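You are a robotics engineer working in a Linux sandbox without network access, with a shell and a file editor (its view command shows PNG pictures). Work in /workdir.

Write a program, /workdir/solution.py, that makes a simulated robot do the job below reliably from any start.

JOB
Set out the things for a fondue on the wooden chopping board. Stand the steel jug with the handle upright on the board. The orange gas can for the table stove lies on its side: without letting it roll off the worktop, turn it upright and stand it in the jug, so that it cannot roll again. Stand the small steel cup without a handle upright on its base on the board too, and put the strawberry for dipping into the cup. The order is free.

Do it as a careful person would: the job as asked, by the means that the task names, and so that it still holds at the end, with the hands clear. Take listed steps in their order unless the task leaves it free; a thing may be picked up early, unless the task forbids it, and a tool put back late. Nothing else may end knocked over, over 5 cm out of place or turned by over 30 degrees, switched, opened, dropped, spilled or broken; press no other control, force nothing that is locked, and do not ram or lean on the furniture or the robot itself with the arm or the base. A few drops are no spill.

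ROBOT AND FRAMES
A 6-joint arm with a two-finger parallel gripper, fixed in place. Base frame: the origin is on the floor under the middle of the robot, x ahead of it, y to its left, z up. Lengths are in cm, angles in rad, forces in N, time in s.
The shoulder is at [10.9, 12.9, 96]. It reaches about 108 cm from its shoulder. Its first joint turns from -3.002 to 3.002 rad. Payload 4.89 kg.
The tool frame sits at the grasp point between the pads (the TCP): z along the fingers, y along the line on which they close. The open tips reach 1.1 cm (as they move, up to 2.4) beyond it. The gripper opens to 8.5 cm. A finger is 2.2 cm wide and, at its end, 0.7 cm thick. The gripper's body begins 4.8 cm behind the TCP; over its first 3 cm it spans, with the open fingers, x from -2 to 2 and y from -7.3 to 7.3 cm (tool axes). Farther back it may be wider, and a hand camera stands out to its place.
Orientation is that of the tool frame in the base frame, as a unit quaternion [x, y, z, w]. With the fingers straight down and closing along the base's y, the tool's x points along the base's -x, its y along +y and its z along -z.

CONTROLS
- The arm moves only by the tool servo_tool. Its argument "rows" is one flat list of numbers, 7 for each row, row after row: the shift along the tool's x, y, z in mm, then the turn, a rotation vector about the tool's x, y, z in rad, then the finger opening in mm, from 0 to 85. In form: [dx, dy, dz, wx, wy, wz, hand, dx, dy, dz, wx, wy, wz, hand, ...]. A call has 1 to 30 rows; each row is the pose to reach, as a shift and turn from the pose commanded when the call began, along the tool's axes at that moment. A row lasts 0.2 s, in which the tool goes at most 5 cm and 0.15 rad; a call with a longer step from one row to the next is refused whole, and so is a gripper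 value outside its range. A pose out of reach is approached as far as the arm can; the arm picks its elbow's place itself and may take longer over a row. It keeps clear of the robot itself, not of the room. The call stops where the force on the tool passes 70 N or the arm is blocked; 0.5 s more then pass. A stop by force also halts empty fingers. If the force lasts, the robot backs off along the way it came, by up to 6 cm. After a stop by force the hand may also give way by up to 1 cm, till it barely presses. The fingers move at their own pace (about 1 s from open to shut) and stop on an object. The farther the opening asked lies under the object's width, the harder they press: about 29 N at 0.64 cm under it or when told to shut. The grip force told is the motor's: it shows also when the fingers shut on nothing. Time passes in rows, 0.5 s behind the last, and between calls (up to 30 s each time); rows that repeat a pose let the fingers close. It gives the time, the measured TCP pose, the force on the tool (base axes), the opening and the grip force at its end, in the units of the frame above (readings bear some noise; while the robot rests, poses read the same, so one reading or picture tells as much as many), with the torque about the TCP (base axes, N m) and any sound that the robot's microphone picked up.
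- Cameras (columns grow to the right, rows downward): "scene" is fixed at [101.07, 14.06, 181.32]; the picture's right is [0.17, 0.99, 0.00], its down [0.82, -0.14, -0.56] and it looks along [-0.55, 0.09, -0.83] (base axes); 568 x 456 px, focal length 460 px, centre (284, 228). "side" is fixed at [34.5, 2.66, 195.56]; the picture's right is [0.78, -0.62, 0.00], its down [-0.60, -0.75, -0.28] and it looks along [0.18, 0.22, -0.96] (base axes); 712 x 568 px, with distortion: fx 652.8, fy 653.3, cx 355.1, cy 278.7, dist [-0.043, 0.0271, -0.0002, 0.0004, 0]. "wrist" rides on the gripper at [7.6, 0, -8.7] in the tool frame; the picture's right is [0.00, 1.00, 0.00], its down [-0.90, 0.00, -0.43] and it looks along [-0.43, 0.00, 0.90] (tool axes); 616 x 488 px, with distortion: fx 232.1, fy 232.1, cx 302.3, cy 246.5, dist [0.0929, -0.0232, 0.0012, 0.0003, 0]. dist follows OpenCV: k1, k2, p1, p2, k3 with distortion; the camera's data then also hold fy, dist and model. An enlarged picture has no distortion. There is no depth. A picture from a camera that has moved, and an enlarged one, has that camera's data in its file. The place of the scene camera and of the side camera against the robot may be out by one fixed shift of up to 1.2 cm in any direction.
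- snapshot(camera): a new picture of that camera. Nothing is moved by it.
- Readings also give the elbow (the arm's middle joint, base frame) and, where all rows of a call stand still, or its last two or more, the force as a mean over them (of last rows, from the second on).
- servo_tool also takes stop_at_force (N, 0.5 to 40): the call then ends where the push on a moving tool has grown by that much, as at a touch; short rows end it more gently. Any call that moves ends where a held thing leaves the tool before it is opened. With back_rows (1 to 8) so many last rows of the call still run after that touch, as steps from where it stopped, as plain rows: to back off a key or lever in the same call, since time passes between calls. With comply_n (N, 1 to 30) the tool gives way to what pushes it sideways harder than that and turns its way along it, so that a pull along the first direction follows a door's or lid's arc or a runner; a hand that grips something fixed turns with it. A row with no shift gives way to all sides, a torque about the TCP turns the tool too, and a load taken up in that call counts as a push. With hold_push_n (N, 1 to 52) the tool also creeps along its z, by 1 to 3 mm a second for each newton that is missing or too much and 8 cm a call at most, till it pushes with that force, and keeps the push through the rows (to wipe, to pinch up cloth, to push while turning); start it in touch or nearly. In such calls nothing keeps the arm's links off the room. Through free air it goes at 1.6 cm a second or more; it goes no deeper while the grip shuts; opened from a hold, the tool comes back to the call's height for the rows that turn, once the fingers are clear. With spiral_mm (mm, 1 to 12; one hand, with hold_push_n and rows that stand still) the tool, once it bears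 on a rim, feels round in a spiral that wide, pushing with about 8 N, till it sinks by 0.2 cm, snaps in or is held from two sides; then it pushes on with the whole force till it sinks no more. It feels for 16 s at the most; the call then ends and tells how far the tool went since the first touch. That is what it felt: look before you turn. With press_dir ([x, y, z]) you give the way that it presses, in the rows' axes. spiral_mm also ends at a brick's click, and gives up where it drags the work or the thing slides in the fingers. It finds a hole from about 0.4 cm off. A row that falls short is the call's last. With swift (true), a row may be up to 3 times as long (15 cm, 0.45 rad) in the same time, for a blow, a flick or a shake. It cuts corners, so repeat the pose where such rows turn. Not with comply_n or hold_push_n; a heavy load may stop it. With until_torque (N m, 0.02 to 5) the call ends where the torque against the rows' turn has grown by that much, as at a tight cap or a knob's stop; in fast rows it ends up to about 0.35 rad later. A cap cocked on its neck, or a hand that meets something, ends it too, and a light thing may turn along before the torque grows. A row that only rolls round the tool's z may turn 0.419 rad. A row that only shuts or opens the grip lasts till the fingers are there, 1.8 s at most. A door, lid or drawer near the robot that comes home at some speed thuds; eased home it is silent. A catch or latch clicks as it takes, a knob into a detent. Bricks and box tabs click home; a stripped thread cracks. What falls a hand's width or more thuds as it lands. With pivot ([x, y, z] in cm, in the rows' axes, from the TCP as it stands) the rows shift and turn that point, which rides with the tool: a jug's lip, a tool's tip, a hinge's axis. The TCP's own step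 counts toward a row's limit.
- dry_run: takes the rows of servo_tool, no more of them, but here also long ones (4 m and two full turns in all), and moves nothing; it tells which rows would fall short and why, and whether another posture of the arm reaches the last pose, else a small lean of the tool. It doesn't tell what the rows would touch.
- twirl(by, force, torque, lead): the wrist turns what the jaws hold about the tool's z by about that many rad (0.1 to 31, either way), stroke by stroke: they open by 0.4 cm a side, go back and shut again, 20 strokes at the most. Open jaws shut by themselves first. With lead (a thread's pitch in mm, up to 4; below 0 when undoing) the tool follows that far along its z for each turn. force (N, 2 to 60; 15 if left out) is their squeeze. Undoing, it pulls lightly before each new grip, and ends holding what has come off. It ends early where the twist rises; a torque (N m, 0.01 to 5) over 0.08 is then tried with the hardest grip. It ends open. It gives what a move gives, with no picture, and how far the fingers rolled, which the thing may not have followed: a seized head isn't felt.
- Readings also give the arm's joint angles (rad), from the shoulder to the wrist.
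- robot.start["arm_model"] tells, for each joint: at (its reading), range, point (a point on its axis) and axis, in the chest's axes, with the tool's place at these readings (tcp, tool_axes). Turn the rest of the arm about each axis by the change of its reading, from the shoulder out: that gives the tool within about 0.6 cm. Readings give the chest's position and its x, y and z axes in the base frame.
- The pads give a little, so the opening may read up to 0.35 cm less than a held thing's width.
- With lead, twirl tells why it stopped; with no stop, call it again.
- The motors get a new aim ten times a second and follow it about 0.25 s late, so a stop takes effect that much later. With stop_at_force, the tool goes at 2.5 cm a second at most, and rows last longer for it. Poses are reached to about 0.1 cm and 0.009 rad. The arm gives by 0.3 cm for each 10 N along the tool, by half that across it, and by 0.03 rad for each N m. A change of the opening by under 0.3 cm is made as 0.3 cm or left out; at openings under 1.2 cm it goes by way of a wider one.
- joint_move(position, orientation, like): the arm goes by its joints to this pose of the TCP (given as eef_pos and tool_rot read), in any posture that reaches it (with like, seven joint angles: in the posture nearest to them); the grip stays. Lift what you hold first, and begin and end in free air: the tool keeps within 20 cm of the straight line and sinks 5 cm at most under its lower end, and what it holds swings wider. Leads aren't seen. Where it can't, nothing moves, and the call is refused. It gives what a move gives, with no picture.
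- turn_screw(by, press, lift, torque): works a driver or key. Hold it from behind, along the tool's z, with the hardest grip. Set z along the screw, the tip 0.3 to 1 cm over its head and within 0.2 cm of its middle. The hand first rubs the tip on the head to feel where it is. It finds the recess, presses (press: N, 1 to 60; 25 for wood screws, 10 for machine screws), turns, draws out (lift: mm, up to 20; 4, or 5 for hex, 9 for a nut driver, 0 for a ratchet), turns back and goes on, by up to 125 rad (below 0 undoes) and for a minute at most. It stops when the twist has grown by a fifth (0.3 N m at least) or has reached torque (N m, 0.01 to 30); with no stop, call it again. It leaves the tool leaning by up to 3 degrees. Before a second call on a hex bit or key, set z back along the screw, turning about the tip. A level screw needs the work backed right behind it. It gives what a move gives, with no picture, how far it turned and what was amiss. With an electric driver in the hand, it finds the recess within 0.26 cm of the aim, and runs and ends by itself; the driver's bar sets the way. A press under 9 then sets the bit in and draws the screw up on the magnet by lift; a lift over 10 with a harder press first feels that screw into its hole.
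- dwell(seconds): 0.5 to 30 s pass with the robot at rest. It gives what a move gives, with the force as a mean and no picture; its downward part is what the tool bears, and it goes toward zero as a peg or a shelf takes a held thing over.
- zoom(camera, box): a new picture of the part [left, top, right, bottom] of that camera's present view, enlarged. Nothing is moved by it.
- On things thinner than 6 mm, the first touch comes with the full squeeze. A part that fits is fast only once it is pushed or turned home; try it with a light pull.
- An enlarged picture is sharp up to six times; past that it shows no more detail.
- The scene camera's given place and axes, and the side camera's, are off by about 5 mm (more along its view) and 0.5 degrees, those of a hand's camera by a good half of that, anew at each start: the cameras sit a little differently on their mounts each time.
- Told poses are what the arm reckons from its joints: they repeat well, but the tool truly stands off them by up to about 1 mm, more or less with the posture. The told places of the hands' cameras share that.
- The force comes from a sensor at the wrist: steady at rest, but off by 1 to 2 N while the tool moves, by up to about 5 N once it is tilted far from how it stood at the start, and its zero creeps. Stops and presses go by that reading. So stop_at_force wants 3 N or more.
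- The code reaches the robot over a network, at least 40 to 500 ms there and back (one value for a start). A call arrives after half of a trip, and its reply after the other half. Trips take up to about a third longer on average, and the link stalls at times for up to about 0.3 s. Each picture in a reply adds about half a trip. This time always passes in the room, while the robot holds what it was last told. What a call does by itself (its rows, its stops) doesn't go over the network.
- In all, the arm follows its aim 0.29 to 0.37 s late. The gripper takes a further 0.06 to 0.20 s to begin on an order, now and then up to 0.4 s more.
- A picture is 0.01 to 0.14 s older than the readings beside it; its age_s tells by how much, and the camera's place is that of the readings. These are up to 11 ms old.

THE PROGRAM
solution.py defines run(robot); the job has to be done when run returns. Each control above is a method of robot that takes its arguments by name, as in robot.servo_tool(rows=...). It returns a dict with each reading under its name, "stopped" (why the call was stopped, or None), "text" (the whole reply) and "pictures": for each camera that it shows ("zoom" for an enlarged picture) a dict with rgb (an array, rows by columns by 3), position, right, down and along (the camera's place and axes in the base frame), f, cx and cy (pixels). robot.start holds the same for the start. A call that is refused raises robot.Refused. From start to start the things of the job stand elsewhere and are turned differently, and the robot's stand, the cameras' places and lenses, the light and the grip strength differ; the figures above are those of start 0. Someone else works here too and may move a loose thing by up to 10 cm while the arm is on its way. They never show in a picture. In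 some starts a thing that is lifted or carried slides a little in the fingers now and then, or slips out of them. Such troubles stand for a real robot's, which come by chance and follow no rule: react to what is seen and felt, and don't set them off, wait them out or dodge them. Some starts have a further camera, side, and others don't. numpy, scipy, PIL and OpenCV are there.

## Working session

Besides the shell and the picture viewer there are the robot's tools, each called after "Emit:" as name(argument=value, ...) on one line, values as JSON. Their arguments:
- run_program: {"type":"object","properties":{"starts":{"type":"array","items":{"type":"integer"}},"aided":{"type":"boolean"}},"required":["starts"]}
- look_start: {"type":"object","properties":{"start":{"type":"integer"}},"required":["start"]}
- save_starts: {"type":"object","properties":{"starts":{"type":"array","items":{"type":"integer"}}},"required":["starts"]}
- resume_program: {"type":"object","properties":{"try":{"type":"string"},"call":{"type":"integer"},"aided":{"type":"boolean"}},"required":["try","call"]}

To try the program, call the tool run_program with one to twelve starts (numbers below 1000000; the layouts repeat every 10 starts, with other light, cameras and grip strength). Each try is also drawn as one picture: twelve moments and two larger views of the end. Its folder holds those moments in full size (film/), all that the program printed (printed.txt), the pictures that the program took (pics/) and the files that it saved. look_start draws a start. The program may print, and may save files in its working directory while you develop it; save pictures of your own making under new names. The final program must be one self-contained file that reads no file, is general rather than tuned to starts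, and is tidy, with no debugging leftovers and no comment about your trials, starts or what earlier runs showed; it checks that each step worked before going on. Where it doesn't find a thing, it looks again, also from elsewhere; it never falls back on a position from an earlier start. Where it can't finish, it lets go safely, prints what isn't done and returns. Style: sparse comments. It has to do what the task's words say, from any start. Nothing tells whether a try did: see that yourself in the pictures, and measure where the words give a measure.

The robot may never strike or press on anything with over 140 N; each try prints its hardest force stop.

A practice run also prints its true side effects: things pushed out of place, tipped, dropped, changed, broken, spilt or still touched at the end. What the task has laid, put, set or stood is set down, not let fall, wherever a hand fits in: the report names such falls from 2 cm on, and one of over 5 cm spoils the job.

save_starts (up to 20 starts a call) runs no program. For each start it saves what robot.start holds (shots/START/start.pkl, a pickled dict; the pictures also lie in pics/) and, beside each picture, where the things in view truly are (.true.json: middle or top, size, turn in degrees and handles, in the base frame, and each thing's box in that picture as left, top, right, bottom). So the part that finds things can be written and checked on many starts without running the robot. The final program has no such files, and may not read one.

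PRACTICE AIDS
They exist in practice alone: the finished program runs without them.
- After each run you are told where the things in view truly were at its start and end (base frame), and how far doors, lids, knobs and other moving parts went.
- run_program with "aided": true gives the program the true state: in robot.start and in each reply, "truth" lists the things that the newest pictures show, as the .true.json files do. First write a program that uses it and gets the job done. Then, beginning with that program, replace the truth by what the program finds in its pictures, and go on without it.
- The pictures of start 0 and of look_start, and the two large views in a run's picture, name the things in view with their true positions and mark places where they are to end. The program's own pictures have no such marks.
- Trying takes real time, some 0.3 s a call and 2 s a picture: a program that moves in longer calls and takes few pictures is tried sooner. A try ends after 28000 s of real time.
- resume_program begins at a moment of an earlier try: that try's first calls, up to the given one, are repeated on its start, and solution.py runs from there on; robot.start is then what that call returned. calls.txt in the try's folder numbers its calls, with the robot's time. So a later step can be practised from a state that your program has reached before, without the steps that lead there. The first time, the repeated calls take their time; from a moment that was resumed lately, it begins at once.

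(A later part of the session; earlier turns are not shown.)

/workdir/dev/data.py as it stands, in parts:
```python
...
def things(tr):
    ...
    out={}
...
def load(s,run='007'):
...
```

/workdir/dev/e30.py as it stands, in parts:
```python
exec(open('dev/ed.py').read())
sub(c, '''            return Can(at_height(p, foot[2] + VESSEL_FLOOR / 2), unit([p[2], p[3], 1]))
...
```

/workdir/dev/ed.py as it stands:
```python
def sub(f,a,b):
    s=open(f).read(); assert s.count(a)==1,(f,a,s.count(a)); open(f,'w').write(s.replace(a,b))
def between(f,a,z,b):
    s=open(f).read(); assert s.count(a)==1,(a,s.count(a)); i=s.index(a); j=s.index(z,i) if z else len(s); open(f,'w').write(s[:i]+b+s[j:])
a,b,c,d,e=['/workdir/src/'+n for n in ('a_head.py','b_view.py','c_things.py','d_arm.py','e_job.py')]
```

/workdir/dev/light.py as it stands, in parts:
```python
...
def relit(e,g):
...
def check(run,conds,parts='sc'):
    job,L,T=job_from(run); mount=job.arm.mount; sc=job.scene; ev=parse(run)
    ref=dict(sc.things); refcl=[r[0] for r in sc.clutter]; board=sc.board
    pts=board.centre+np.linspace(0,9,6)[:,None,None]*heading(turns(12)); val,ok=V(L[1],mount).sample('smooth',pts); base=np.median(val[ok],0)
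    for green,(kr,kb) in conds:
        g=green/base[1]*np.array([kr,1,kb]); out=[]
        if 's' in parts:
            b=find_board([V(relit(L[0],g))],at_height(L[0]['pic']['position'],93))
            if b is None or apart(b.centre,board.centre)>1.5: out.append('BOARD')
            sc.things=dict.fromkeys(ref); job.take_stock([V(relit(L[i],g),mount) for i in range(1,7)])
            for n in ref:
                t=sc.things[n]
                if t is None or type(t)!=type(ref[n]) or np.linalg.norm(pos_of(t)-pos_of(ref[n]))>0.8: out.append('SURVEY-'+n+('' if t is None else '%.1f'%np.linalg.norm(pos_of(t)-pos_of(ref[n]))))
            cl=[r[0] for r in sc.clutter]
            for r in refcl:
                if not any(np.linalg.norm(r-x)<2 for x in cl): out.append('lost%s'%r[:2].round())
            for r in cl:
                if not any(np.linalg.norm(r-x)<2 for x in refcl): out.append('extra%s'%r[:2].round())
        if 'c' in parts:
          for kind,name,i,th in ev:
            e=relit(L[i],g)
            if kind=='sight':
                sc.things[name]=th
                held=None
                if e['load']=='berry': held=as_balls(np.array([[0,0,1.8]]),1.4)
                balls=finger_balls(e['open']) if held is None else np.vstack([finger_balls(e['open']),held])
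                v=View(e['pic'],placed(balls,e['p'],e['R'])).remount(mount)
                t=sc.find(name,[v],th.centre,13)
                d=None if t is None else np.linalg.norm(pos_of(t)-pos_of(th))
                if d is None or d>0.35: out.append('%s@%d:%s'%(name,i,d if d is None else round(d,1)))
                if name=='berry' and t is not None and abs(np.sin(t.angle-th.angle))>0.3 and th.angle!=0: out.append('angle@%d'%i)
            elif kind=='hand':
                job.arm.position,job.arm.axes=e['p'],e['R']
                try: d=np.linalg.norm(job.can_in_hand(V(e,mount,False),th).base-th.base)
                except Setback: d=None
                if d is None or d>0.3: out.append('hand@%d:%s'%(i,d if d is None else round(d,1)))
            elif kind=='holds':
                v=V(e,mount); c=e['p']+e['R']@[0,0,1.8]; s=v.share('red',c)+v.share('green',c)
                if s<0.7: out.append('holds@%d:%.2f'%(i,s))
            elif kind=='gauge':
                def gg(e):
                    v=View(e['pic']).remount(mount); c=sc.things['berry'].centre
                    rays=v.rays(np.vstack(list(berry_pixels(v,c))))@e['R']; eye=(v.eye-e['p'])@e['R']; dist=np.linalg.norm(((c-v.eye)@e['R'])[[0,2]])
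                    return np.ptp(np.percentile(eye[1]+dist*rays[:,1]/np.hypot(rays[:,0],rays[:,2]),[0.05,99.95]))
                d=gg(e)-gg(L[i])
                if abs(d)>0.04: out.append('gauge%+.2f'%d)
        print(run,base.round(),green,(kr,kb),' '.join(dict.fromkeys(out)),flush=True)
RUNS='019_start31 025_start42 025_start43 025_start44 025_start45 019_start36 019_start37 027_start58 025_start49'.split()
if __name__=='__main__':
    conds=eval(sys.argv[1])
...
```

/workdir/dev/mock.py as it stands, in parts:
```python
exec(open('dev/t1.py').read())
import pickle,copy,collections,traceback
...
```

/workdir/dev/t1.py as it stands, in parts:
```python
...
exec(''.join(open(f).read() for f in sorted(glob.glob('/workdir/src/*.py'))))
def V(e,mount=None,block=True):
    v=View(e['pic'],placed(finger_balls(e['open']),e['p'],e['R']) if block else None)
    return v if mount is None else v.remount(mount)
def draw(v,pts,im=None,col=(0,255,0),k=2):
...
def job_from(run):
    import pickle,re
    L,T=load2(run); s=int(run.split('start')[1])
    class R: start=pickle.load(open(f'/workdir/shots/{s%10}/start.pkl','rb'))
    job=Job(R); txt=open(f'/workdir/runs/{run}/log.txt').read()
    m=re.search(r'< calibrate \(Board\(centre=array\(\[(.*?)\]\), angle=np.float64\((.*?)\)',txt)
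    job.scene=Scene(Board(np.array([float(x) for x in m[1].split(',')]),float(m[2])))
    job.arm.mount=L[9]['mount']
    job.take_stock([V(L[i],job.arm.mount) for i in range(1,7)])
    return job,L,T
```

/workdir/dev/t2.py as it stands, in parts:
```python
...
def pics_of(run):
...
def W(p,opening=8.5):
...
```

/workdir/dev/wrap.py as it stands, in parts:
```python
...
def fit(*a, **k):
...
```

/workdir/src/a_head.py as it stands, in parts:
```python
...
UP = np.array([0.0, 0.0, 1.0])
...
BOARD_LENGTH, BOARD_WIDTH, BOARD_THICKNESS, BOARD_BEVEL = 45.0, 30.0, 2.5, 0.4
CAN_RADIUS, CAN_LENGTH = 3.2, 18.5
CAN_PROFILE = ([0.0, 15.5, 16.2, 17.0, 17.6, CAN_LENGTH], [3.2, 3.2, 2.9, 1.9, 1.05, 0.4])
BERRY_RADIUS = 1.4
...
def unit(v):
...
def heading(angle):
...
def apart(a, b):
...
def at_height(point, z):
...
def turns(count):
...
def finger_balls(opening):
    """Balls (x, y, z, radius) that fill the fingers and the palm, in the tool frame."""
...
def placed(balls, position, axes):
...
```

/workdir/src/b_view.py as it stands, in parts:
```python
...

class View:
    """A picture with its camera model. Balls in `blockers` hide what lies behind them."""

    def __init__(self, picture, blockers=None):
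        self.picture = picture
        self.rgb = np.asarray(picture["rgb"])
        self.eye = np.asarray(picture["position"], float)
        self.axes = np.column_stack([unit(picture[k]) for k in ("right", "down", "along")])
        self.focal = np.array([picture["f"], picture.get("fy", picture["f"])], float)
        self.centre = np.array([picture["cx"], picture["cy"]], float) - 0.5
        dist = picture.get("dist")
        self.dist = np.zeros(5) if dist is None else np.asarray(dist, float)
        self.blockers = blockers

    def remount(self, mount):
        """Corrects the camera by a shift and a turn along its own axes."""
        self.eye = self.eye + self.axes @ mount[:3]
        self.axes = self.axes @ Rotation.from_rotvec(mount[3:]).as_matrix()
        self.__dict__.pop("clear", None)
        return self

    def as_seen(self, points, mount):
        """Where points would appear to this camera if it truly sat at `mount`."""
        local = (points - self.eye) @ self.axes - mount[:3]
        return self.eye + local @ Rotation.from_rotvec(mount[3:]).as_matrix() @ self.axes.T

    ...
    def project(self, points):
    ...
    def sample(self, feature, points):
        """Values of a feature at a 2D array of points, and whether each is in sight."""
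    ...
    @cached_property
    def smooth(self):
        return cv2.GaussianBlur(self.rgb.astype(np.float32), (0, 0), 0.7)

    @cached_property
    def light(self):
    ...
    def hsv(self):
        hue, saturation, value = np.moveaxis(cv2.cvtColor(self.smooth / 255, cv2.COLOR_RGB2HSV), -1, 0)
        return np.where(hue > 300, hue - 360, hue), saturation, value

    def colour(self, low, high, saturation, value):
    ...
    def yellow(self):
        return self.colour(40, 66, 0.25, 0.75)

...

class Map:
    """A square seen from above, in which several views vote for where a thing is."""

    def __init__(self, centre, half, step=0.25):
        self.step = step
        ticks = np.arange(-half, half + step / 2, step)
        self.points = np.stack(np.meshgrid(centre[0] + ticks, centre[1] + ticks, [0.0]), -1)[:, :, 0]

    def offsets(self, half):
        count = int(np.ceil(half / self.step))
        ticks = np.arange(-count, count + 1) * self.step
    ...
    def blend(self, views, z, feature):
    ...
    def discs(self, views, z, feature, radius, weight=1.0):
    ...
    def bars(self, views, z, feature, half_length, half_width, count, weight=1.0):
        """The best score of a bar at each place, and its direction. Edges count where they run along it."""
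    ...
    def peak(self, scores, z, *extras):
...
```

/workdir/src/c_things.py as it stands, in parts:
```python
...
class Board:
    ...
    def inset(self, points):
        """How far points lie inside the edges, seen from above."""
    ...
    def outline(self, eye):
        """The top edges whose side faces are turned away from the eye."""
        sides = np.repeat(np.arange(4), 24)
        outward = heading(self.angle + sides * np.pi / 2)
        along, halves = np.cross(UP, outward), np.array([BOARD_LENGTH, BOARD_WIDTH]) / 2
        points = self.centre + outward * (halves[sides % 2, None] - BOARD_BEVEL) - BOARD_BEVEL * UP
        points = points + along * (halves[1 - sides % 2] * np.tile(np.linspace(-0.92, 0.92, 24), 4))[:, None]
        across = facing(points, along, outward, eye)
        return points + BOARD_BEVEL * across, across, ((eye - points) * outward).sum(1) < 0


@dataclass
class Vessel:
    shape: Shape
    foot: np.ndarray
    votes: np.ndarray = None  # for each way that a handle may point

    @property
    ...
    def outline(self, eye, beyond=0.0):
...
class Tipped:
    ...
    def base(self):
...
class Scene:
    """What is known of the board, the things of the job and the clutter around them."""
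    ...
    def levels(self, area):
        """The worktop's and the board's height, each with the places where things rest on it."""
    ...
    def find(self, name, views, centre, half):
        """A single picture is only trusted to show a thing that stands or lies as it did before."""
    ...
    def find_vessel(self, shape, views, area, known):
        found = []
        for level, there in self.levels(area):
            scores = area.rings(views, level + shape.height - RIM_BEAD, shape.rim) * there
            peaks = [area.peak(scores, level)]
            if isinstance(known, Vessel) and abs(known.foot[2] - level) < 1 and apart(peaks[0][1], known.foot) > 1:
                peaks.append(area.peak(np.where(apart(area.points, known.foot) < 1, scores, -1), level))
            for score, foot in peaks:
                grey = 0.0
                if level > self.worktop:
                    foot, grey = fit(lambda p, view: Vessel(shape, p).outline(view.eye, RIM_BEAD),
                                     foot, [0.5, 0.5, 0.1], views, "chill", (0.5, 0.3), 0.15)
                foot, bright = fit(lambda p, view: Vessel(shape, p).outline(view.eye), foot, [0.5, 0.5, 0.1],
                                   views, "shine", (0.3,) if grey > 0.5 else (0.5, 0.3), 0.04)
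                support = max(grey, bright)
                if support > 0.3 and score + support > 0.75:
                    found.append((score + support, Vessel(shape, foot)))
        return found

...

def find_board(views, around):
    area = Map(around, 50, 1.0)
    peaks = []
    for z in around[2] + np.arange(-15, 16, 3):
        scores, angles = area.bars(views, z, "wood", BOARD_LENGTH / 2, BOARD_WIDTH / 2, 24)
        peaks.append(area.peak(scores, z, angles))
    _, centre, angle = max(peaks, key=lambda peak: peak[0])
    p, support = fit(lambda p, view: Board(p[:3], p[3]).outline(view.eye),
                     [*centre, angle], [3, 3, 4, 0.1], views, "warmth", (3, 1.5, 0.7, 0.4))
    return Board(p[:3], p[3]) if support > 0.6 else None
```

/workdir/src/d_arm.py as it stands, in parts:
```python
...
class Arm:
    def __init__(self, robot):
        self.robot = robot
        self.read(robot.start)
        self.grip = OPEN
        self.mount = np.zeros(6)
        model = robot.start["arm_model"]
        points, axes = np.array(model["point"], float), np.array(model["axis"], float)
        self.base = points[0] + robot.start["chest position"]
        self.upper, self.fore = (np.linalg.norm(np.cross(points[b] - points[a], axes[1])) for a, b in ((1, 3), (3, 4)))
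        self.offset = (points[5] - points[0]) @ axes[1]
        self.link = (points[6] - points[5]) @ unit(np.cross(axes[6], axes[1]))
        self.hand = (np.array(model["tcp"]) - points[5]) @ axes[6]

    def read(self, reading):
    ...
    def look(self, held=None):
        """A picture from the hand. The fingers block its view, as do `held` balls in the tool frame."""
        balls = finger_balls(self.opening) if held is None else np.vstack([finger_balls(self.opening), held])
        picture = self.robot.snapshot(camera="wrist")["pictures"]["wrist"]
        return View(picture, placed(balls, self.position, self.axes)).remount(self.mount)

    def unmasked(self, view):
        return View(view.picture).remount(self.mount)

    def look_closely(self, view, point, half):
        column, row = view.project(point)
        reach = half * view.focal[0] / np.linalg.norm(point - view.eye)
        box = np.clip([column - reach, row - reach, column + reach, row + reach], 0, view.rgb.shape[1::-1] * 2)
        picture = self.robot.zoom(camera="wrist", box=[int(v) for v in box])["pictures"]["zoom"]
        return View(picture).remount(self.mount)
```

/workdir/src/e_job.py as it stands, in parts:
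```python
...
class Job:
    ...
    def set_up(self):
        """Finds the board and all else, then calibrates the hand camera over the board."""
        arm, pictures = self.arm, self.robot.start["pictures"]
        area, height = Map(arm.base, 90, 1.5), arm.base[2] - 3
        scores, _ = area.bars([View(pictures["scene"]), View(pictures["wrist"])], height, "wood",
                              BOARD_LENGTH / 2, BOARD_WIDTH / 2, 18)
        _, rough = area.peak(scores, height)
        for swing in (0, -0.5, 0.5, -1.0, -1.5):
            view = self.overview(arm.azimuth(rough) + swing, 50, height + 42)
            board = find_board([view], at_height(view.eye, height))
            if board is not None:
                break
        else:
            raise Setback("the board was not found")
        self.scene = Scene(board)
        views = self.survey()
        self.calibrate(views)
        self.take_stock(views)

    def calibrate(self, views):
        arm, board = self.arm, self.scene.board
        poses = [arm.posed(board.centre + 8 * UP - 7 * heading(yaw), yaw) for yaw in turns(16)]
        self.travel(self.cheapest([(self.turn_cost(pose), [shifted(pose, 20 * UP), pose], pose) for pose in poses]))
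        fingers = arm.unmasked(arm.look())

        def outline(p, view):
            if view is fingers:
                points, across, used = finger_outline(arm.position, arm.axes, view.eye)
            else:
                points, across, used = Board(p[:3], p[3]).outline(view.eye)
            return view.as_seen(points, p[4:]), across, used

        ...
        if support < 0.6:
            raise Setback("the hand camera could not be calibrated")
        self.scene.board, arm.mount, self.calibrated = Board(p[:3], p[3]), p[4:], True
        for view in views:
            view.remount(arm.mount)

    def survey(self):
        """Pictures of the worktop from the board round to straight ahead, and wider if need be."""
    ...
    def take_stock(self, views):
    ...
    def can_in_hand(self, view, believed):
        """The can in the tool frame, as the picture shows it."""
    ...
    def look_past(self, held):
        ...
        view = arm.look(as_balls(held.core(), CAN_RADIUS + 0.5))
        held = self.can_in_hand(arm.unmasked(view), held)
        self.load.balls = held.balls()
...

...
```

```bash
cd /workdir && cat > dev/h21.py <<'EOF'
exec(open('dev/t2.py').read())
import pickle
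store=pickle.load(open('v/h20.pkl','rb')); R=np.load('v/h20.npy'); col={int(r[0]):r[1:4] for r in R}
C={2:(49.5,65),0:(48.9,54.9),6:(67.3,54.3),5:(49.5,55.6),9:(61.5,60.5),4:(52.9,54.6),3:(51.3,46.1)}
rows=[]
for s in (62,6,40,49,44,65):
    P=pics_of(store[s])[2:8]; g=np.array([232,174,85])/col[s]
    if col[s][0]>250: g[0]=min(g[:2])
    c=np.array([*C[s%10],93.7]); best=max((W(p) for p in P),key=lambda v:unit(c-v.eye)@v.axes[:,2])
    x,y=best.project(c+[8,-3,0]); im=cv2.getRectSubPix(best.rgb,(240,200),(float(x),float(y)))
    n=np.clip(im*g,0,255).astype(np.uint8)
    rows.append(np.vstack([im,n])[...,::-1])
    pts=c+np.array([[a*heading(-np.pi/4)+b*heading(np.pi/4)+UP*np.sqrt(3.2**2-b*b) for a in (-7.5,-4,4,7)] for b in (-2.5,0,2.5)])
    print(s,g.round(2),(best.sample('smooth',pts)[0]*g).round().astype(int).tolist())
cv2.imwrite('v/h21.png',np.hstack(rows))
EOF
export OMP_NUM_THREADS=1 OPENBLAS_NUM_THREADS=1; python3 dev/h21.py
```

```text
62 [0.76 0.76 0.77] [[[193, 119, 28], [193, 125, 32], [191, 122, 34], [189, 100, 16]], [[193, 165, 85], [193, 164, 81], [193, 183, 108], [188, 145, 67]], [[147, 89, 36], [162, 108, 44], [178, 139, 73], [153, 126, 79]]]
6 [0.77 0.77 0.75] [[[195, 114, 31], [195, 120, 29], [193, 114, 29], [177, 88, 17]], [[194, 169, 95], [195, 155, 73], [195, 153, 72], [146, 101, 50]], [[169, 108, 41], [176, 119, 48], [182, 134, 64], [121, 88, 45]]]
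40 [0.77 0.77 0.69] [[[197, 115, 29], [197, 120, 35], [196, 115, 32], [195, 102, 18]], [[197, 145, 63], [197, 163, 85], [195, 171, 97], [195, 141, 62]], [[121, 68, 24], [141, 81, 25], [176, 134, 69], [157, 116, 58]]]
49 [1.1  0.97 0.84] [[[213, 100, 14], [222, 107, 15], [225, 108, 15], [173, 90, 26]], [[244, 144, 59], [248, 158, 72], [243, 168, 91], [236, 129, 41]], [[131, 65, 16], [185, 96, 27], [234, 150, 69], [134, 87, 38]]]
44 [1.09 1.17 1.28] [[[215, 106, 19], [225, 114, 19], [235, 121, 24], [217, 108, 14]], [[252, 154, 69], [259, 153, 59], [263, 165, 76], [249, 140, 44]], [[128, 71, 20], [151, 82, 22], [260, 207, 168], [201, 137, 74]]]
65 [1.11 1.14 1.15] [[[227, 114, 23], [239, 122, 27], [232, 116, 21], [193, 95, 14]], [[260, 145, 44], [267, 158, 62], [266, 173, 85], [248, 132, 31]], [[202, 112, 38], [237, 135, 43], [261, 168, 82], [235, 150, 71]]]
```

View /workdir/v/h21.png

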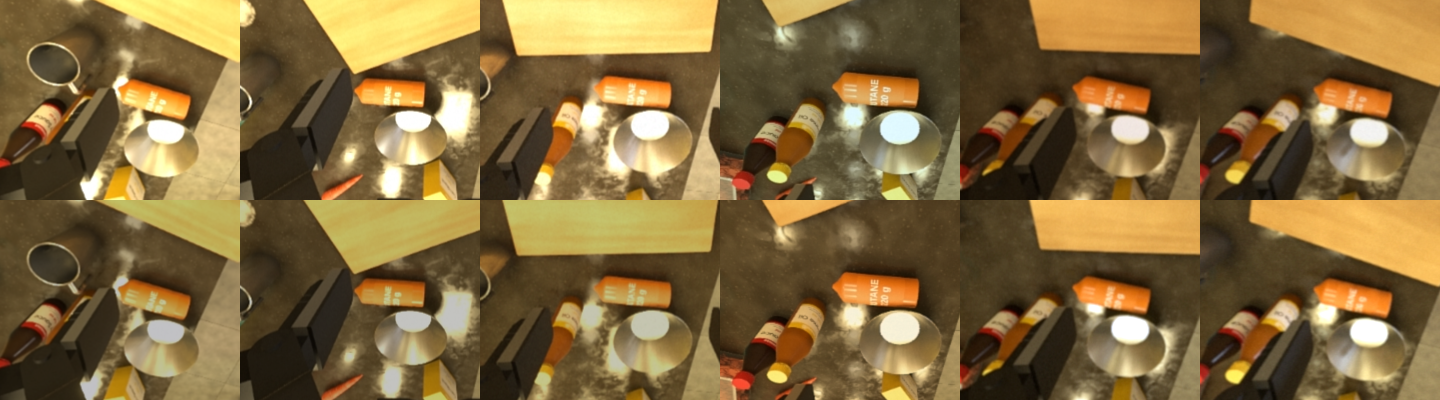

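```bash
cd /workdir && cp -r src src_bak_028 && cat > dev/e31.py <<'EOF'
exec(open('dev/ed.py').read())
sub(a, '''CAN_RADIUS, CAN_LENGTH = 3.2, 18.5
''', '''BOARD_COLOUR, CLIPPED = np.array([232.0, 174.0, 85.0]), 248
CAN_RADIUS, CAN_LENGTH = 3.2, 18.5
''')
between(b, 'class View:', '    def as_seen(', '''class View:
    """A picture with its camera model. Balls in `blockers` hide what lies behind them.

    `mount` corrects the camera by a shift and a turn along its own axes, `gain` its colours.
    """

    def __init__(self, picture, blockers=None, mount=(0, 0, 0, 0, 0, 0), gain=1.0):
        self.picture, self.blockers, self.gain = picture, blockers, np.float32(gain)
        self.rgb = np.asarray(picture["rgb"])
        axes = np.column_stack([unit(picture[k]) for k in ("right", "down", "along")])
        self.eye = picture["position"] + axes @ mount[:3]
        self.axes = axes @ Rotation.from_rotvec(mount[3:]).as_matrix()
        self.focal = np.array([picture["f"], picture.get("fy", picture["f"])], float)
        self.centre = np.array([picture["cx"], picture["cy"]], float) - 0.5
        dist = picture.get("dist")
        self.dist = np.zeros(5) if dist is None else np.asarray(dist, float)

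''')
sub(b, '''    def smooth(self):
        return cv2.GaussianBlur(self.rgb.astype(np.float32), (0, 0), 0.7)
''', '''    def raw(self):
        return cv2.GaussianBlur(self.rgb.astype(np.float32), (0, 0), 0.7)

    @cached_property
    def smooth(self):
        return self.raw * self.gain
''')
sub(b, '''        return np.where(hue > 300, hue - 360, hue), saturation, value
''', '''        return np.where(hue > 300, hue - 360, hue), saturation, np.maximum(value, self.raw[..., 0] > CLIPPED)
''')
sub(c, '''        return points + BOARD_BEVEL * across, across, ((eye - points) * outward).sum(1) < 0
''', '''        return points + BOARD_BEVEL * across, across, ((eye - points) * outward).sum(1) < 0

    def balance(self, views):
        """The gain that gives the wood its usual colour."""
        points = self.centre + np.linspace(1, 13, 7)[:, None, None] * heading(turns(12))
        colour = np.median(np.vstack([values[seen] for values, seen in (v.sample("raw", points) for v in views)]), 0)
        gain = BOARD_COLOUR / colour
        return np.where(colour > CLIPPED, gain.min(), gain)
''')
sub(c, '''        for level, there in self.levels(area):
            scores, angles = area.bars(views, level + CAN_RADIUS, "bright_orange", 8.6, 3.0, 18, 2.0)
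''', '''        for (level, there), (feature, weight) in product(self.levels(area), (("bright_orange", 2.0), ("redness", 1.2))):
            scores, angles = area.bars(views, level + CAN_RADIUS, feature, 8.6, 3.0, 18, weight)
''')
between(c, 'def find_board(views, around):', None, '''def find_board(picture, blockers, height):
    """Tries the picture at several exposures, as nothing is known of the light yet."""
    for gain in (1.0, 1.2, 0.8):
        views = [View(picture, blockers, gain=gain)]
        area, peaks = Map(views[0].eye, 50, 1.0), []
        for z in height + np.arange(-15, 16, 3):
            scores, angles = area.bars(views, z, "wood", BOARD_LENGTH / 2, BOARD_WIDTH / 2, 24)
            peaks.append(area.peak(scores, z, angles))
        _, centre, angle = max(peaks, key=lambda peak: peak[0])
        p, support = fit(lambda p, view: Board(p[:3], p[3]).outline(view.eye),
                         [*centre, angle], [3, 3, 4, 0.1], views, "warmth", (3, 1.5, 0.7, 0.4))
        if support > 0.6:
            return Board(p[:3], p[3])
    return None
''')
sub(d, 'self.mount = np.zeros(6)\n', 'self.mount, self.gain = np.zeros(6), 1.0\n')
sub(d, '''        return View(picture, placed(balls, self.position, self.axes)).remount(self.mount)

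    def unmasked(self, view):
        return View(view.picture).remount(self.mount)
''', '''        return self.view(picture, placed(balls, self.position, self.axes))

    def view(self, picture, blockers=None):
        return View(picture, blockers, self.mount, self.gain)
''')
sub(d, '''        picture = self.robot.zoom(camera="wrist", box=[int(v) for v in box])["pictures"]["zoom"]
        return View(picture).remount(self.mount)
''', '''        return self.view(self.robot.zoom(camera="wrist", box=[int(v) for v in box])["pictures"]["zoom"])
''')
sub(e, 'board = find_board([view], at_height(view.eye, height))', 'board = find_board(view.picture, view.blockers, height)')
sub(e, '''        self.scene = Scene(board)
        views = self.survey()
        self.calibrate(views)
        self.take_stock(views)
''', '''        self.scene, arm.gain = Scene(board), board.balance([view])
        views = self.survey()
        self.calibrate(views)
        self.take_stock([arm.view(view.picture, view.blockers) for view in views])
''')
sub(e, 'fingers = arm.unmasked(arm.look())', 'fingers = arm.view(arm.look().picture)')
sub(e, '''        self.scene.board, arm.mount, self.calibrated = Board(p[:3], p[3]), p[4:], True
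        for view in views:
            view.remount(arm.mount)
''', '''        self.scene.board, self.calibrated = Board(p[:3], p[3]), True
        arm.mount, arm.gain = p[4:], board.balance(views)
''')
sub(e, 'self.can_in_hand(arm.unmasked(view), held)', 'self.can_in_hand(arm.view(view.picture), held)')
sub('dev/t1.py', '''def V(e,mount=None,block=True):
    v=View(e['pic'],placed(finger_balls(e['open']),e['p'],e['R']) if block else None)
    return v if mount is None else v.remount(mount)''', '''def V(e,mount=None,block=True,gain=1.0):
    return View(e['pic'],placed(finger_balls(e['open']),e['p'],e['R']) if block else None,np.zeros(6) if mount is None else mount,gain)''')
sub('dev/t1.py', '''    job.take_stock([V(L[i],job.arm.mount) for i in range(1,7)])''', '''    job.arm.gain=job.scene.board.balance([V(L[i],job.arm.mount) for i in range(1,7)])
    job.take_stock([V(L[i],job.arm.mount,gain=job.arm.gain) for i in range(1,7)])''')
l='dev/light.py'
sub(l, '''out=[]
        if 's' in parts:
            b=find_board([V(relit(L[0],g))],at_height(L[0]['pic']['position'],93))
''', '''out=[]
        G=board.balance([V(relit(L[i],g),mount) for i in range(1,7)])
        if 's' in parts:
            v=V(relit(L[0],g)); b=find_board(v.picture,v.blockers,93)
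''')
sub(l, "job.take_stock([V(relit(L[i],g),mount) for", "job.take_stock([V(relit(L[i],g),mount,gain=G) for")
sub(l, "v=View(e['pic'],placed(balls,e['p'],e['R'])).remount(mount)", "v=View(e['pic'],placed(balls,e['p'],e['R']),mount,G)")
sub(l, "V(e,mount,False)", "V(e,mount,False,G)")
sub(l, "v=V(e,mount); c=e", "v=V(e,mount,gain=G); c=e")
sub(l, "def gg(e):", "def gg(e,G):")
sub(l, "View(e['pic']).remount(mount)", "View(e['pic'],None,mount,G)")
sub(l, "gg(e)-gg(L[i])", "gg(e,G)-gg(L[i],1.0)")
sub(l, "pts=board.centre+np.linspace(0,9,6)[:,None,None]*heading(turns(12)); val,ok=V(L[1],mount).sample('smooth',pts); base=np.median(val[ok],0)", "base=BOARD_COLOUR/job.arm.gain")
EOF
python3 dev/e31.py; grep -n "remount\|unmasked" src/*.py dev/mock.py dev/wrap.py; export OMP_NUM_THREADS=1 OPENBLAS_NUM_THREADS=1; time python3 dev/light.py "[(125,(1,1)),(230,(1,1)),(260,(1,1))]" sc
```

```text
019_start31 [219. 182.  97.] 125 (1, 1) 
019_start31 [219. 182.  97.] 230 (1, 1) lost[100.  22.] lost[78. 42.] extra[76. 40.] holds@48:0.70 jug@79:None jug@80:None
019_start31 [219. 182.  97.] 260 (1, 1) lost[100.  22.] lost[78. 42.] extra[76. 40.] jug@79:None jug@80:None
025_start42 [223. 163.  80.] 125 (1, 1) 
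025_start42 [223. 163.  80.] 230 (1, 1) 
025_start42 [223. 163.  80.] 260 (1, 1) SURVEY-can lost[88. 40.]
025_start43 [204. 167.  84.] 125 (1, 1) 
025_start43 [204. 167.  84.] 230 (1, 1) lost[72. 55.] extra[44. 41.]
025_start43 [204. 167.  84.] 260 (1, 1) SURVEY-can lost[94. 35.] lost[72. 55.] extra[44. 41.]
025_start44 [212. 148.  66.] 125 (1, 1) 
025_start44 [212. 148.  66.] 230 (1, 1) 
025_start44 [212. 148.  66.] 260 (1, 1) SURVEY-can cup@35:0.5 cup@36:0.4
025_start45 [216. 152.  70.] 125 (1, 1) 
025_start45 [216. 152.  70.] 230 (1, 1) 
025_start45 [216. 152.  70.] 260 (1, 1) SURVEY-can
019_start36 [218. 167.  84.] 125 (1, 1) 
019_start36 [218. 167.  84.] 230 (1, 1) 
019_start36 [218. 167.  84.] 260 (1, 1) jug@17:None
019_start37 [207. 154.  71.] 125 (1, 1) 
019_start37 [207. 154.  71.] 230 (1, 1) jug@17:None
019_start37 [207. 154.  71.] 260 (1, 1) SURVEY-can jug@17:None
027_start58 [210. 154.  73.] 125 (1, 1) 
027_start58 [210. 154.  73.] 230 (1, 1) can@20:None can@28:0.8 can@29:0.7
027_start58 [210. 154.  73.] 260 (1, 1) SURVEY-can can@20:23.5 can@28:1.9 can@29:1.4
025_start49 [212. 180.  97.] 125 (1, 1) 
025_start49 [212. 180.  97.] 230 (1, 1) lost[100.  36.] lost[78. 56.]
025_start49 [212. 180.  97.] 260 (1, 1) lost[100.  36.] lost[78. 56.] extra[77. 54.]
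real	5m22.586s
user	4m48.739s
sys	0m27.112s
```

```bash
cd /workdir && cat > dev/h22.py <<'EOF'
exec(open('dev/light.py').read().split("if __name__")[0])
_f=fit
def fit(*a,**k):
    r=_f(*a,**k)
    if VERB: print('   fit',a[4],np.round(a[1],2),r[0],round(r[1],2))
    return r
VERB=0
ims=[]
for run,green in (('025_start43',230),('025_start49',230),('025_start45',260),('019_start31',230)):
    job,L,T=job_from(run); sc=job.scene; mount=job.arm.mount; base=BOARD_COLOUR/job.arm.gain
    print(run,sc.things['can'],[r[0][:2].round(1).tolist() for r in sc.clutter[-5:]])
    g=green/base[1]; G=sc.board.balance([V(relit(L[i],g),mount) for i in range(1,7)])
    views=[V(relit(L[i],g),mount,gain=G) for i in range(1,7)]
    area=Map([60,40],35); level=sc.worktop
    k=lambda x:cv2.cvtColor((np.clip(x,0,1)*255).astype(np.uint8),cv2.COLOR_GRAY2BGR)
    rgb=sum(v.sample('smooth',area.points+(level+22.5)*UP)[0]*v.sample('smooth',area.points+(level+22.5)*UP)[1][...,None] for v in views)/(0.01+sum(v.sample('smooth',area.points+(level+22.5)*UP)[1][...,None] for v in views))
    y=area.discs(views,level+22.5,'yellow',1.5); am=area.discs(views,level+16,'amber',2.0)
    print(area.peak(y,0,am),area.peak(y*(am>0.2),0,am))
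    ims.append(np.vstack([np.clip(rgb,0,255).astype(np.uint8)[...,::-1],k(area.blend(views,level+22.5,'yellow')),k(area.blend(views,level+16,'amber')),k(area.blend(views,level+3.2,'redness')/1.3)]))
    if green==260:
        VERB=1; sc.things['can']=None; print(sc.find('can',views,np.array([60,40,0]),60)); VERB=0
cv2.imwrite('v/h22.png',np.hstack(ims))
EOF
export OMP_NUM_THREADS=1 OPENBLAS_NUM_THREADS=1; python3 dev/h22.py
```

```text
025_start43 Can(base=array([44.91, 52.63, 93.75]), axis=array([ 0.7 , -0.71,  0.  ])) [[94.0, 34.5], [71.7, 54.5], [71.7, 54.5], [82.2, 52.3], [82.2, 52.3]]
(0.5235611730810661, array([44.  , 40.75,  0.  ]), np.float64(0.271399612517849)) (0.5235611730810661, array([44.  , 40.75,  0.  ]), np.float64(0.271399612517849))
025_start49 Can(base=array([54.91, 67.19, 93.67]), axis=array([ 0.71, -0.71,  0.01])) [[100.2, 35.7], [78.2, 55.9], [78.2, 55.9], [88.4, 53.4], [88.4, 53.4]]
(0.3308904092381538, array([29.5 , 31.25,  0.  ]), np.float64(-5.845644617536289e-18)) (0.10664678634546239, array([62.5, 47.5,  0. ]), np.float64(0.20010208882574063))
025_start45 Can(base=array([42.95, 62.06, 93.53]), axis=array([ 0.71, -0.7 ,  0.01])) [[88.4, 30.6], [66.2, 50.6], [66.2, 50.6], [76.7, 48.6], [76.7, 48.6]]
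(0.7075841829806362, array([65.75, 50.25,  0.  ]), np.float64(0.4702323203525281)) (0.7075841829806362, array([65.75, 50.25,  0.  ]), np.float64(0.4702323203525281))
   fit redness [-8.   76.5  90.39  0.    0.  ] [-8.   76.5  90.39  0.    0.  ] 0.0
   fit redness [78.   98.5  90.39  0.    0.  ] [76.87 97.69 90.39 -0.   -0.  ] 0.19
   fit redness [-4.2  72.52 93.59  1.05  0.  ] [-3.91 72.25 93.59  1.09  0.  ] 0.3
   fit redness [-4.8  71.48 93.59  4.19  0.  ] [-4.82 70.24 93.58  4.21  0.  ] 0.29
   fit redness [101.6   72.    93.59   0.     0.  ] [101.01  71.85  93.57   0.05  -0.  ] 0.19
   fit redness [100.4   72.    93.59   3.14   0.  ] [98.15 71.73 93.56  3.18  0.01] 0.16
   fit redness [109.7   54.52  93.59   2.09   0.  ] [109.55  53.28  93.59   2.33  -0.01] 0.2
   fit redness [110.3   53.48  93.59   5.24   0.  ] [111.14  52.54  93.6    5.31  -0.  ] 0.16
   fit redness [108.11  53.46  93.59   2.27   0.  ] [107.4   52.09  93.54   2.06  -0.  ] 0.39
   fit redness [108.89  52.54  93.59   5.41   0.  ] [108.33  50.67  93.52   5.15   0.  ] 0.41
   fit redness [102.6   72.5   93.59   0.     0.  ] [101.26  71.91  93.56   0.05  -0.  ] 0.2
   fit redness [101.4   72.5   93.59   3.14   0.  ] [102.76  73.73  93.61   3.31  -0.  ] 0.17
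   fit redness [ 89.1  107.5   93.59   0.     0.  ] [ 88.31 107.51  93.58  -0.09  -0.  ] 0.14
   fit redness [ 87.9  107.5   93.59   3.14   0.  ] [ 89.53 107.19  93.6    2.98   0.  ] 0.25
None
019_start31 Can(base=array([54.34, 53.04, 93.67]), axis=array([ 0.71, -0.71,  0.  ])) [[99.5, 21.7], [77.8, 41.7], [77.8, 41.7], [88.0, 39.2], [88.0, 39.2]]
(0.3955018872220264, array([76. , 40.5,  0. ]), np.float64(0.424485597044361)) (0.3955018872220264, array([76. , 40.5,  0. ]), np.float64(0.424485597044361))
```

View /workdir/v/h22.png

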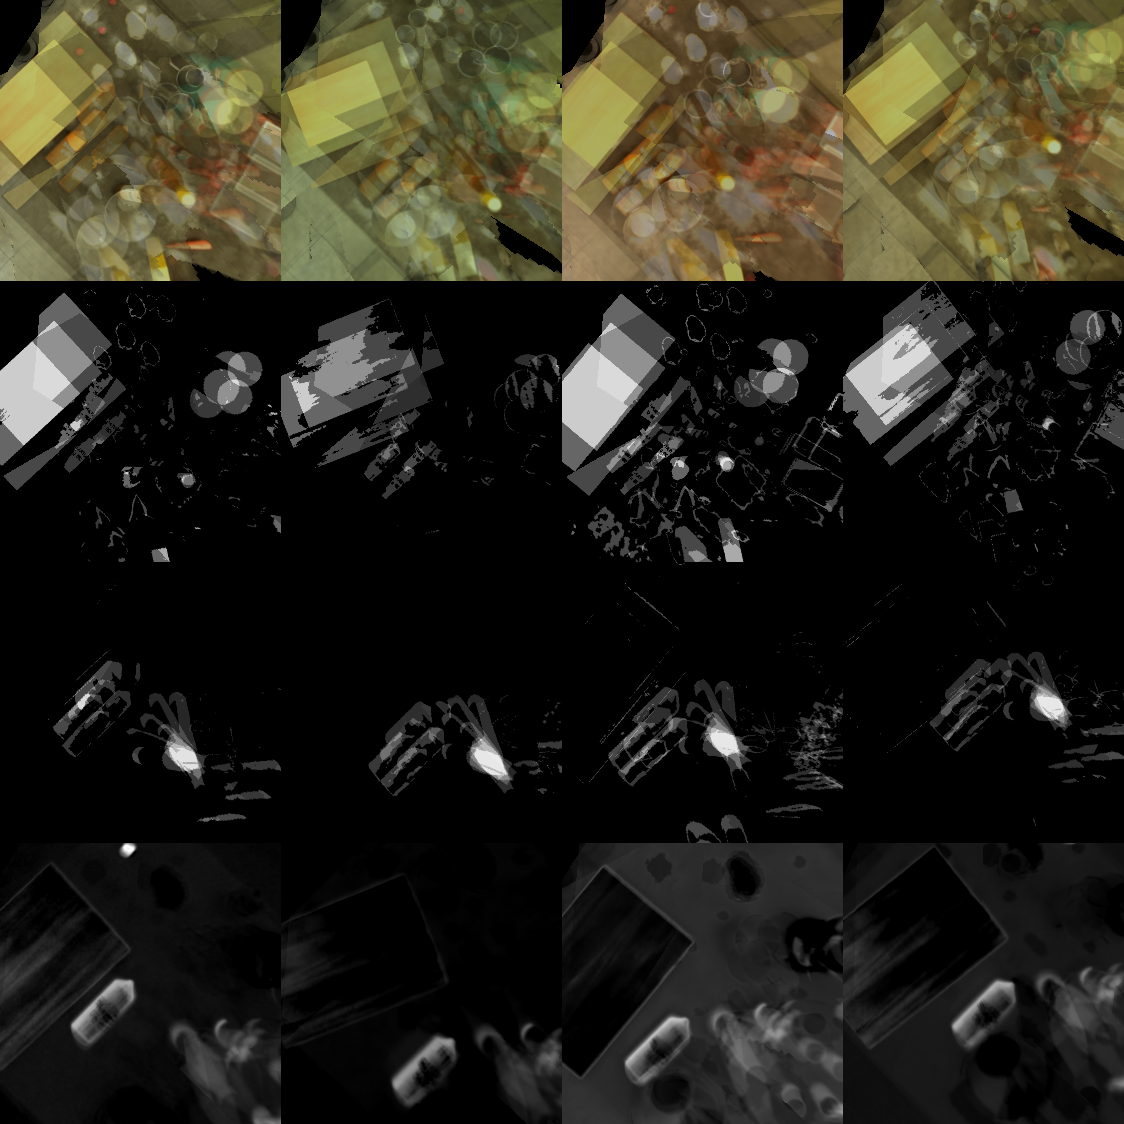

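```bash
cd /workdir && cat > dev/e32.py <<'EOF'
exec(open('dev/ed.py').read())
sub(c, '''        gain = BOARD_COLOUR / colour
        return np.where(colour > CLIPPED, gain.min(), gain)
''', '''        gain = BOARD_COLOUR / colour
        return np.where(colour > CLIPPED, gain[1], gain)
''')
sub(b, 'self.colour(40, 66, 0.25, 0.75)', 'self.colour(40, 75, 0.25, 0.75)')
sub(b, '''

class Map:''', '''
    @cached_property
    def orange_or_wood(self):
        """Where its red is clipped, the can takes on the colour of the board."""
        return np.maximum(self.bright_orange, self.wood)


class Map:''')
EOF
python3 dev/e32.py; cat > dev/h23.py <<'EOF'
exec(open('dev/light.py').read().split("if __name__")[0])
store=pickle.load(open('v/h20.pkl','rb'))
C={0:(48.9,54.9),1:(61,46.5),2:(49.5,65),3:(51.3,46.1),4:(52.9,54.6),5:(49.5,55.6),6:(67.3,54.3),7:(50.1,56.1),8:(41.6,54.7),9:(61.5,60.5)}
O={0:(65.3,49.8),1:(77.4,41.4),2:(65.9,59.9),3:(71.6,54.5),4:(69.3,49.5),5:(66,50.4),6:(83.8,49.2),7:(66.5,51),8:(58,49.6),9:(78,55.4)}
B={0:(37,32.8,-37),1:(39.7,31.2,-38),2:(28.2,38.4,-50),3:(31.1,35.9,-43),4:(33.0,36.4,-33),5:(32.4,37.3,130),6:(44.9,37.1,-18),7:(40.9,36.5,136),8:(30.0,33.0,-37),9:(40.8,34.7,-22)}
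def cases():
    for s in (62,6,40,30): yield s,None
    for s in (60,31,42,43,44,45,36,37,58,49):
        for gr in (None,230,260): yield s,gr
for s,gr in cases():
    P=pics_of(store[s])[2:8]; l=s%10; board=Board(np.array([*B[l][:2],92.9]),np.radians(B[l][2]))
    if gr:
        g=gr/(174/board.balance([W(p) for p in P])[1]); P=[dict(p,rgb=np.clip(p['rgb']*g,0,255).astype(np.uint8)) for p in P]
    G=board.balance([W(p) for p in P]); views=[View(v.picture,v.blockers,gain=G) for v in map(W,P)]
    area=Map([60,40],65,0.5); out=[]
    def two(sc,at,r=4):
        d=apart(area.points,np.array(at)); t=area.peak(np.where(d<r,sc,-9),0); return t,np.where(d>r+3,sc,-9).max()
    for f,w in (('bright_orange',2),('redness',1.2),('orange_or_wood',1.5),('orange_or_wood',1.0)):
        sc,an=area.bars(views,93.6,f,8.6,3,18,w); (t,p),o=two(sc*(board.inset(area.points)<0),C[l]); a=area.peak(np.where(apart(area.points,p)<.1,sc,-9),0,an)[2]
        out.append('%.2f/%.2f e%.1f a%+3d'%(t,o,abs((p[:2]-C[l])@[.707,.707]),np.degrees(a)-135))
    y=area.discs(views,90.4+22.5,'yellow',1.5); am=area.discs(views,90.4+15.5,'amber',2.4,0.5)
    for sc in (am,am+0.5*y):
        (t,p),o=two(sc,O[l]); out.append('%.2f/%.2f e%.1f'%(t,o,apart(p,np.array(O[l]))))
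    print(s,gr,' | '.join(out),flush=True)
EOF
export OMP_NUM_THREADS=1 OPENBLAS_NUM_THREADS=1; time python3 dev/h23.py
```

```text
62 None 0.33/0.30 e0.4 a -5 | 0.29/0.40 e1.8 a +5 | 0.65/0.39 e0.4 a +5 | 0.69/0.47 e0.4 a +5 | 0.73/0.55 e0.8 | 0.94/0.65 e0.1
6 None 0.38/0.45 e0.3 a +5 | 0.38/0.35 e0.4 a +5 | 0.64/0.45 e0.6 a +5 | 0.69/0.50 e0.6 a +5 | 0.66/0.52 e0.3 | 1.00/0.60 e0.4
40 None 0.33/0.37 e0.2 a -5 | 0.24/0.38 e1.6 a+14 | 0.70/0.44 e0.1 a +5 | 0.73/0.50 e0.1 a +5 | 0.73/0.54 e0.7 | 1.03/0.54 e0.4
30 None 0.36/0.32 e0.2 a -5 | 0.34/0.38 e0.6 a -5 | 0.67/0.45 e0.1 a +5 | 0.71/0.52 e0.2 a +5 | 0.72/0.54 e0.7 | 1.03/0.54 e0.4
60 None 0.59/0.34 e0.5 a +5 | 0.52/0.41 e0.5 a +5 | 0.76/0.45 e0.8 a +5 | 0.79/0.55 e0.8 a +5 | 0.72/0.54 e1.0 | 1.12/0.55 e1.0
60 230 0.36/0.34 e0.5 a +5 | 0.31/0.37 e0.2 a -5 | 0.70/0.45 e0.8 a +5 | 0.73/0.50 e0.8 a +5 | 0.72/0.53 e1.0 | 1.06/0.56 e0.7
60 260 0.23/0.30 e1.3 a+14 | 0.20/0.30 e1.6 a+14 | 0.65/0.43 e0.5 a +5 | 0.68/0.47 e0.5 a +5 | 0.72/0.51 e0.7 | 1.03/0.55 e0.4
31 None 0.68/0.36 e0.0 a +5 | 0.59/0.46 e0.0 a +5 | 0.72/0.44 e0.0 a +5 | 0.77/0.53 e0.0 a +5 | 0.71/0.56 e0.1 | 1.13/0.56 e0.1
31 230 0.33/0.31 e0.4 a -5 | 0.27/0.38 e0.7 a -5 | 0.69/0.45 e0.0 a +5 | 0.72/0.47 e0.0 a +5 | 0.72/0.56 e0.1 | 0.92/0.56 e1.0
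31 260 0.20/0.36 e2.1 a+14 | 0.20/0.34 e2.5 a +5 | 0.61/0.41 e0.0 a +5 | 0.64/0.47 e0.0 a +5 | 0.72/0.56 e0.1 | 0.94/0.56 e1.7
42 None 0.64/0.39 e1.1 a +5 | 0.68/0.57 e0.7 a +5 | 0.74/0.40 e1.1 a +5 | 0.78/0.48 e1.1 a +5 | 0.71/0.58 e0.8 | 1.10/0.65 e0.8
42 230 0.33/0.32 e1.1 a+14 | 0.31/0.41 e1.1 a+14 | 0.65/0.39 e1.1 a +5 | 0.70/0.49 e1.1 a +5 | 0.70/0.58 e0.8 | 1.06/0.67 e0.1
42 260 0.23/0.32 e1.1 a+14 | 0.22/0.34 e1.4 a+14 | 0.62/0.39 e0.7 a +5 | 0.66/0.46 e0.7 a +5 | 0.71/0.58 e0.8 | 1.03/0.64 e0.1
43 None 0.71/0.34 e0.1 a -5 | 0.78/0.46 e0.1 a -5 | 0.78/0.47 e0.1 a -5 | 0.81/0.54 e0.1 a -5 | 0.69/0.53 e0.4 | 1.07/0.53 e0.4
43 230 0.27/0.20 e0.3 a +5 | 0.32/0.30 e0.3 a +5 | 0.68/0.36 e0.1 a -5 | 0.70/0.39 e0.1 a -5 | 0.69/0.52 e0.4 | 0.92/0.54 e0.5
43 260 0.15/0.22 e1.0 a +5 | 0.21/0.30 e2.8 a -5 | 0.65/0.33 e0.1 a -5 | 0.67/0.36 e0.1 a -5 | 0.69/0.52 e0.4 | 0.95/0.68 e1.5
44 None 0.69/0.39 e0.4 a +5 | 0.76/0.55 e0.4 a +5 | 0.76/0.39 e0.4 a +5 | 0.80/0.43 e0.4 a +5 | 0.71/0.54 e0.9 | 1.13/0.64 e0.7
44 230 0.30/0.36 e0.4 a -5 | 0.26/0.34 e1.8 a+14 | 0.67/0.39 e0.4 a +5 | 0.71/0.46 e0.4 a +5 | 0.71/0.54 e0.7 | 1.06/0.57 e0.7
44 260 0.21/0.31 e1.8 a+14 | 0.19/0.29 e2.5 a +5 | 0.64/0.39 e0.4 a +5 | 0.68/0.45 e0.4 a +5 | 0.71/0.56 e0.9 | 0.99/0.69 e1.0
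45 None 0.69/0.36 e0.1 a +5 | 0.83/0.57 e0.4 a +5 | 0.76/0.39 e0.1 a +5 | 0.79/0.49 e0.1 a +5 | 0.72/0.54 e0.5 | 1.09/0.65 e0.6
45 230 0.31/0.38 e0.4 a +5 | 0.30/0.40 e1.1 a -5 | 0.68/0.42 e0.4 a +5 | 0.71/0.52 e0.4 a +5 | 0.72/0.52 e0.5 | 1.11/0.66 e0.5
45 260 0.22/0.34 e2.5 a+14 | 0.19/0.31 e2.5 a+14 | 0.65/0.43 e0.4 a +5 | 0.68/0.49 e0.4 a +5 | 0.72/0.51 e0.5 | 1.07/0.61 e0.5
36 None 0.64/0.46 e1.0 a +5 | 0.67/0.52 e0.6 a +5 | 0.68/0.42 e1.0 a +5 | 0.74/0.48 e1.0 a +5 | 0.68/0.52 e2.9 | 0.98/0.57 e1.1
36 230 0.40/0.45 e0.3 a +5 | 0.40/0.37 e0.4 a +5 | 0.65/0.45 e1.0 a +5 | 0.70/0.49 e1.0 a +5 | 0.68/0.53 e2.9 | 0.96/0.56 e1.1
36 260 0.27/0.44 e0.1 a -5 | 0.30/0.31 e1.1 a +5 | 0.62/0.46 e0.6 a +5 | 0.67/0.51 e0.6 a +5 | 0.68/0.50 e2.9 | 1.00/0.67 e0.4
37 None 0.74/0.33 e0.2 a +5 | 0.77/0.47 e0.2 a +5 | 0.78/0.40 e0.2 a +5 | 0.81/0.48 e0.2 a +5 | 0.74/0.54 e0.7 | 1.14/0.54 e0.0
37 230 0.37/0.33 e0.1 a +5 | 0.31/0.40 e0.5 a -5 | 0.71/0.43 e0.2 a +5 | 0.73/0.50 e0.2 a +5 | 0.74/0.54 e0.7 | 1.06/0.54 e0.0
37 260 0.21/0.37 e1.9 a+14 | 0.27/0.35 e3.0 a +5 | 0.67/0.42 e0.2 a +5 | 0.69/0.47 e0.2 a +5 | 0.75/0.54 e0.7 | 0.98/0.54 e0.0
58 None 0.74/0.37 e0.1 a +5 | 0.84/0.57 e0.1 a +5 | 0.79/0.43 e0.1 a +5 | 0.81/0.50 e0.1 a +5 | 0.74/0.54 e0.1 | 1.12/0.61 e0.1
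58 230 0.31/0.28 e0.2 a -5 | 0.30/0.34 e0.2 a -5 | 0.72/0.43 e0.1 a +5 | 0.74/0.52 e0.1 a +5 | 0.74/0.51 e0.1 | 1.03/0.58 e0.1
58 260 0.18/0.28 e0.6 a -5 | 0.17/0.34 e2.0 a+14 | 0.69/0.44 e0.1 a +5 | 0.71/0.49 e0.1 a +5 | 0.74/0.51 e0.1 | 1.03/0.70 e0.1
49 None 0.63/0.38 e0.7 a +5 | 0.62/0.47 e0.4 a -5 | 0.68/0.34 e1.1 a +5 | 0.75/0.43 e1.1 a +5 | 0.71/0.52 e0.8 | 1.13/0.52 e0.8
49 230 0.33/0.38 e0.4 a -5 | 0.38/0.33 e0.7 a +5 | 0.66/0.38 e0.7 a +5 | 0.70/0.46 e0.7 a +5 | 0.71/0.52 e0.8 | 0.92/0.64 e0.8
49 260 0.23/0.13 e1.1 a+14 | 0.31/0.28 e1.4 a +5 | 0.59/0.42 e0.7 a +5 | 0.63/0.48 e0.7 a +5 | 0.71/0.41 e1.5 | 0.94/0.44 e0.6
real	1m3.951s
user	0m55.827s
sys	0m2.459s
```

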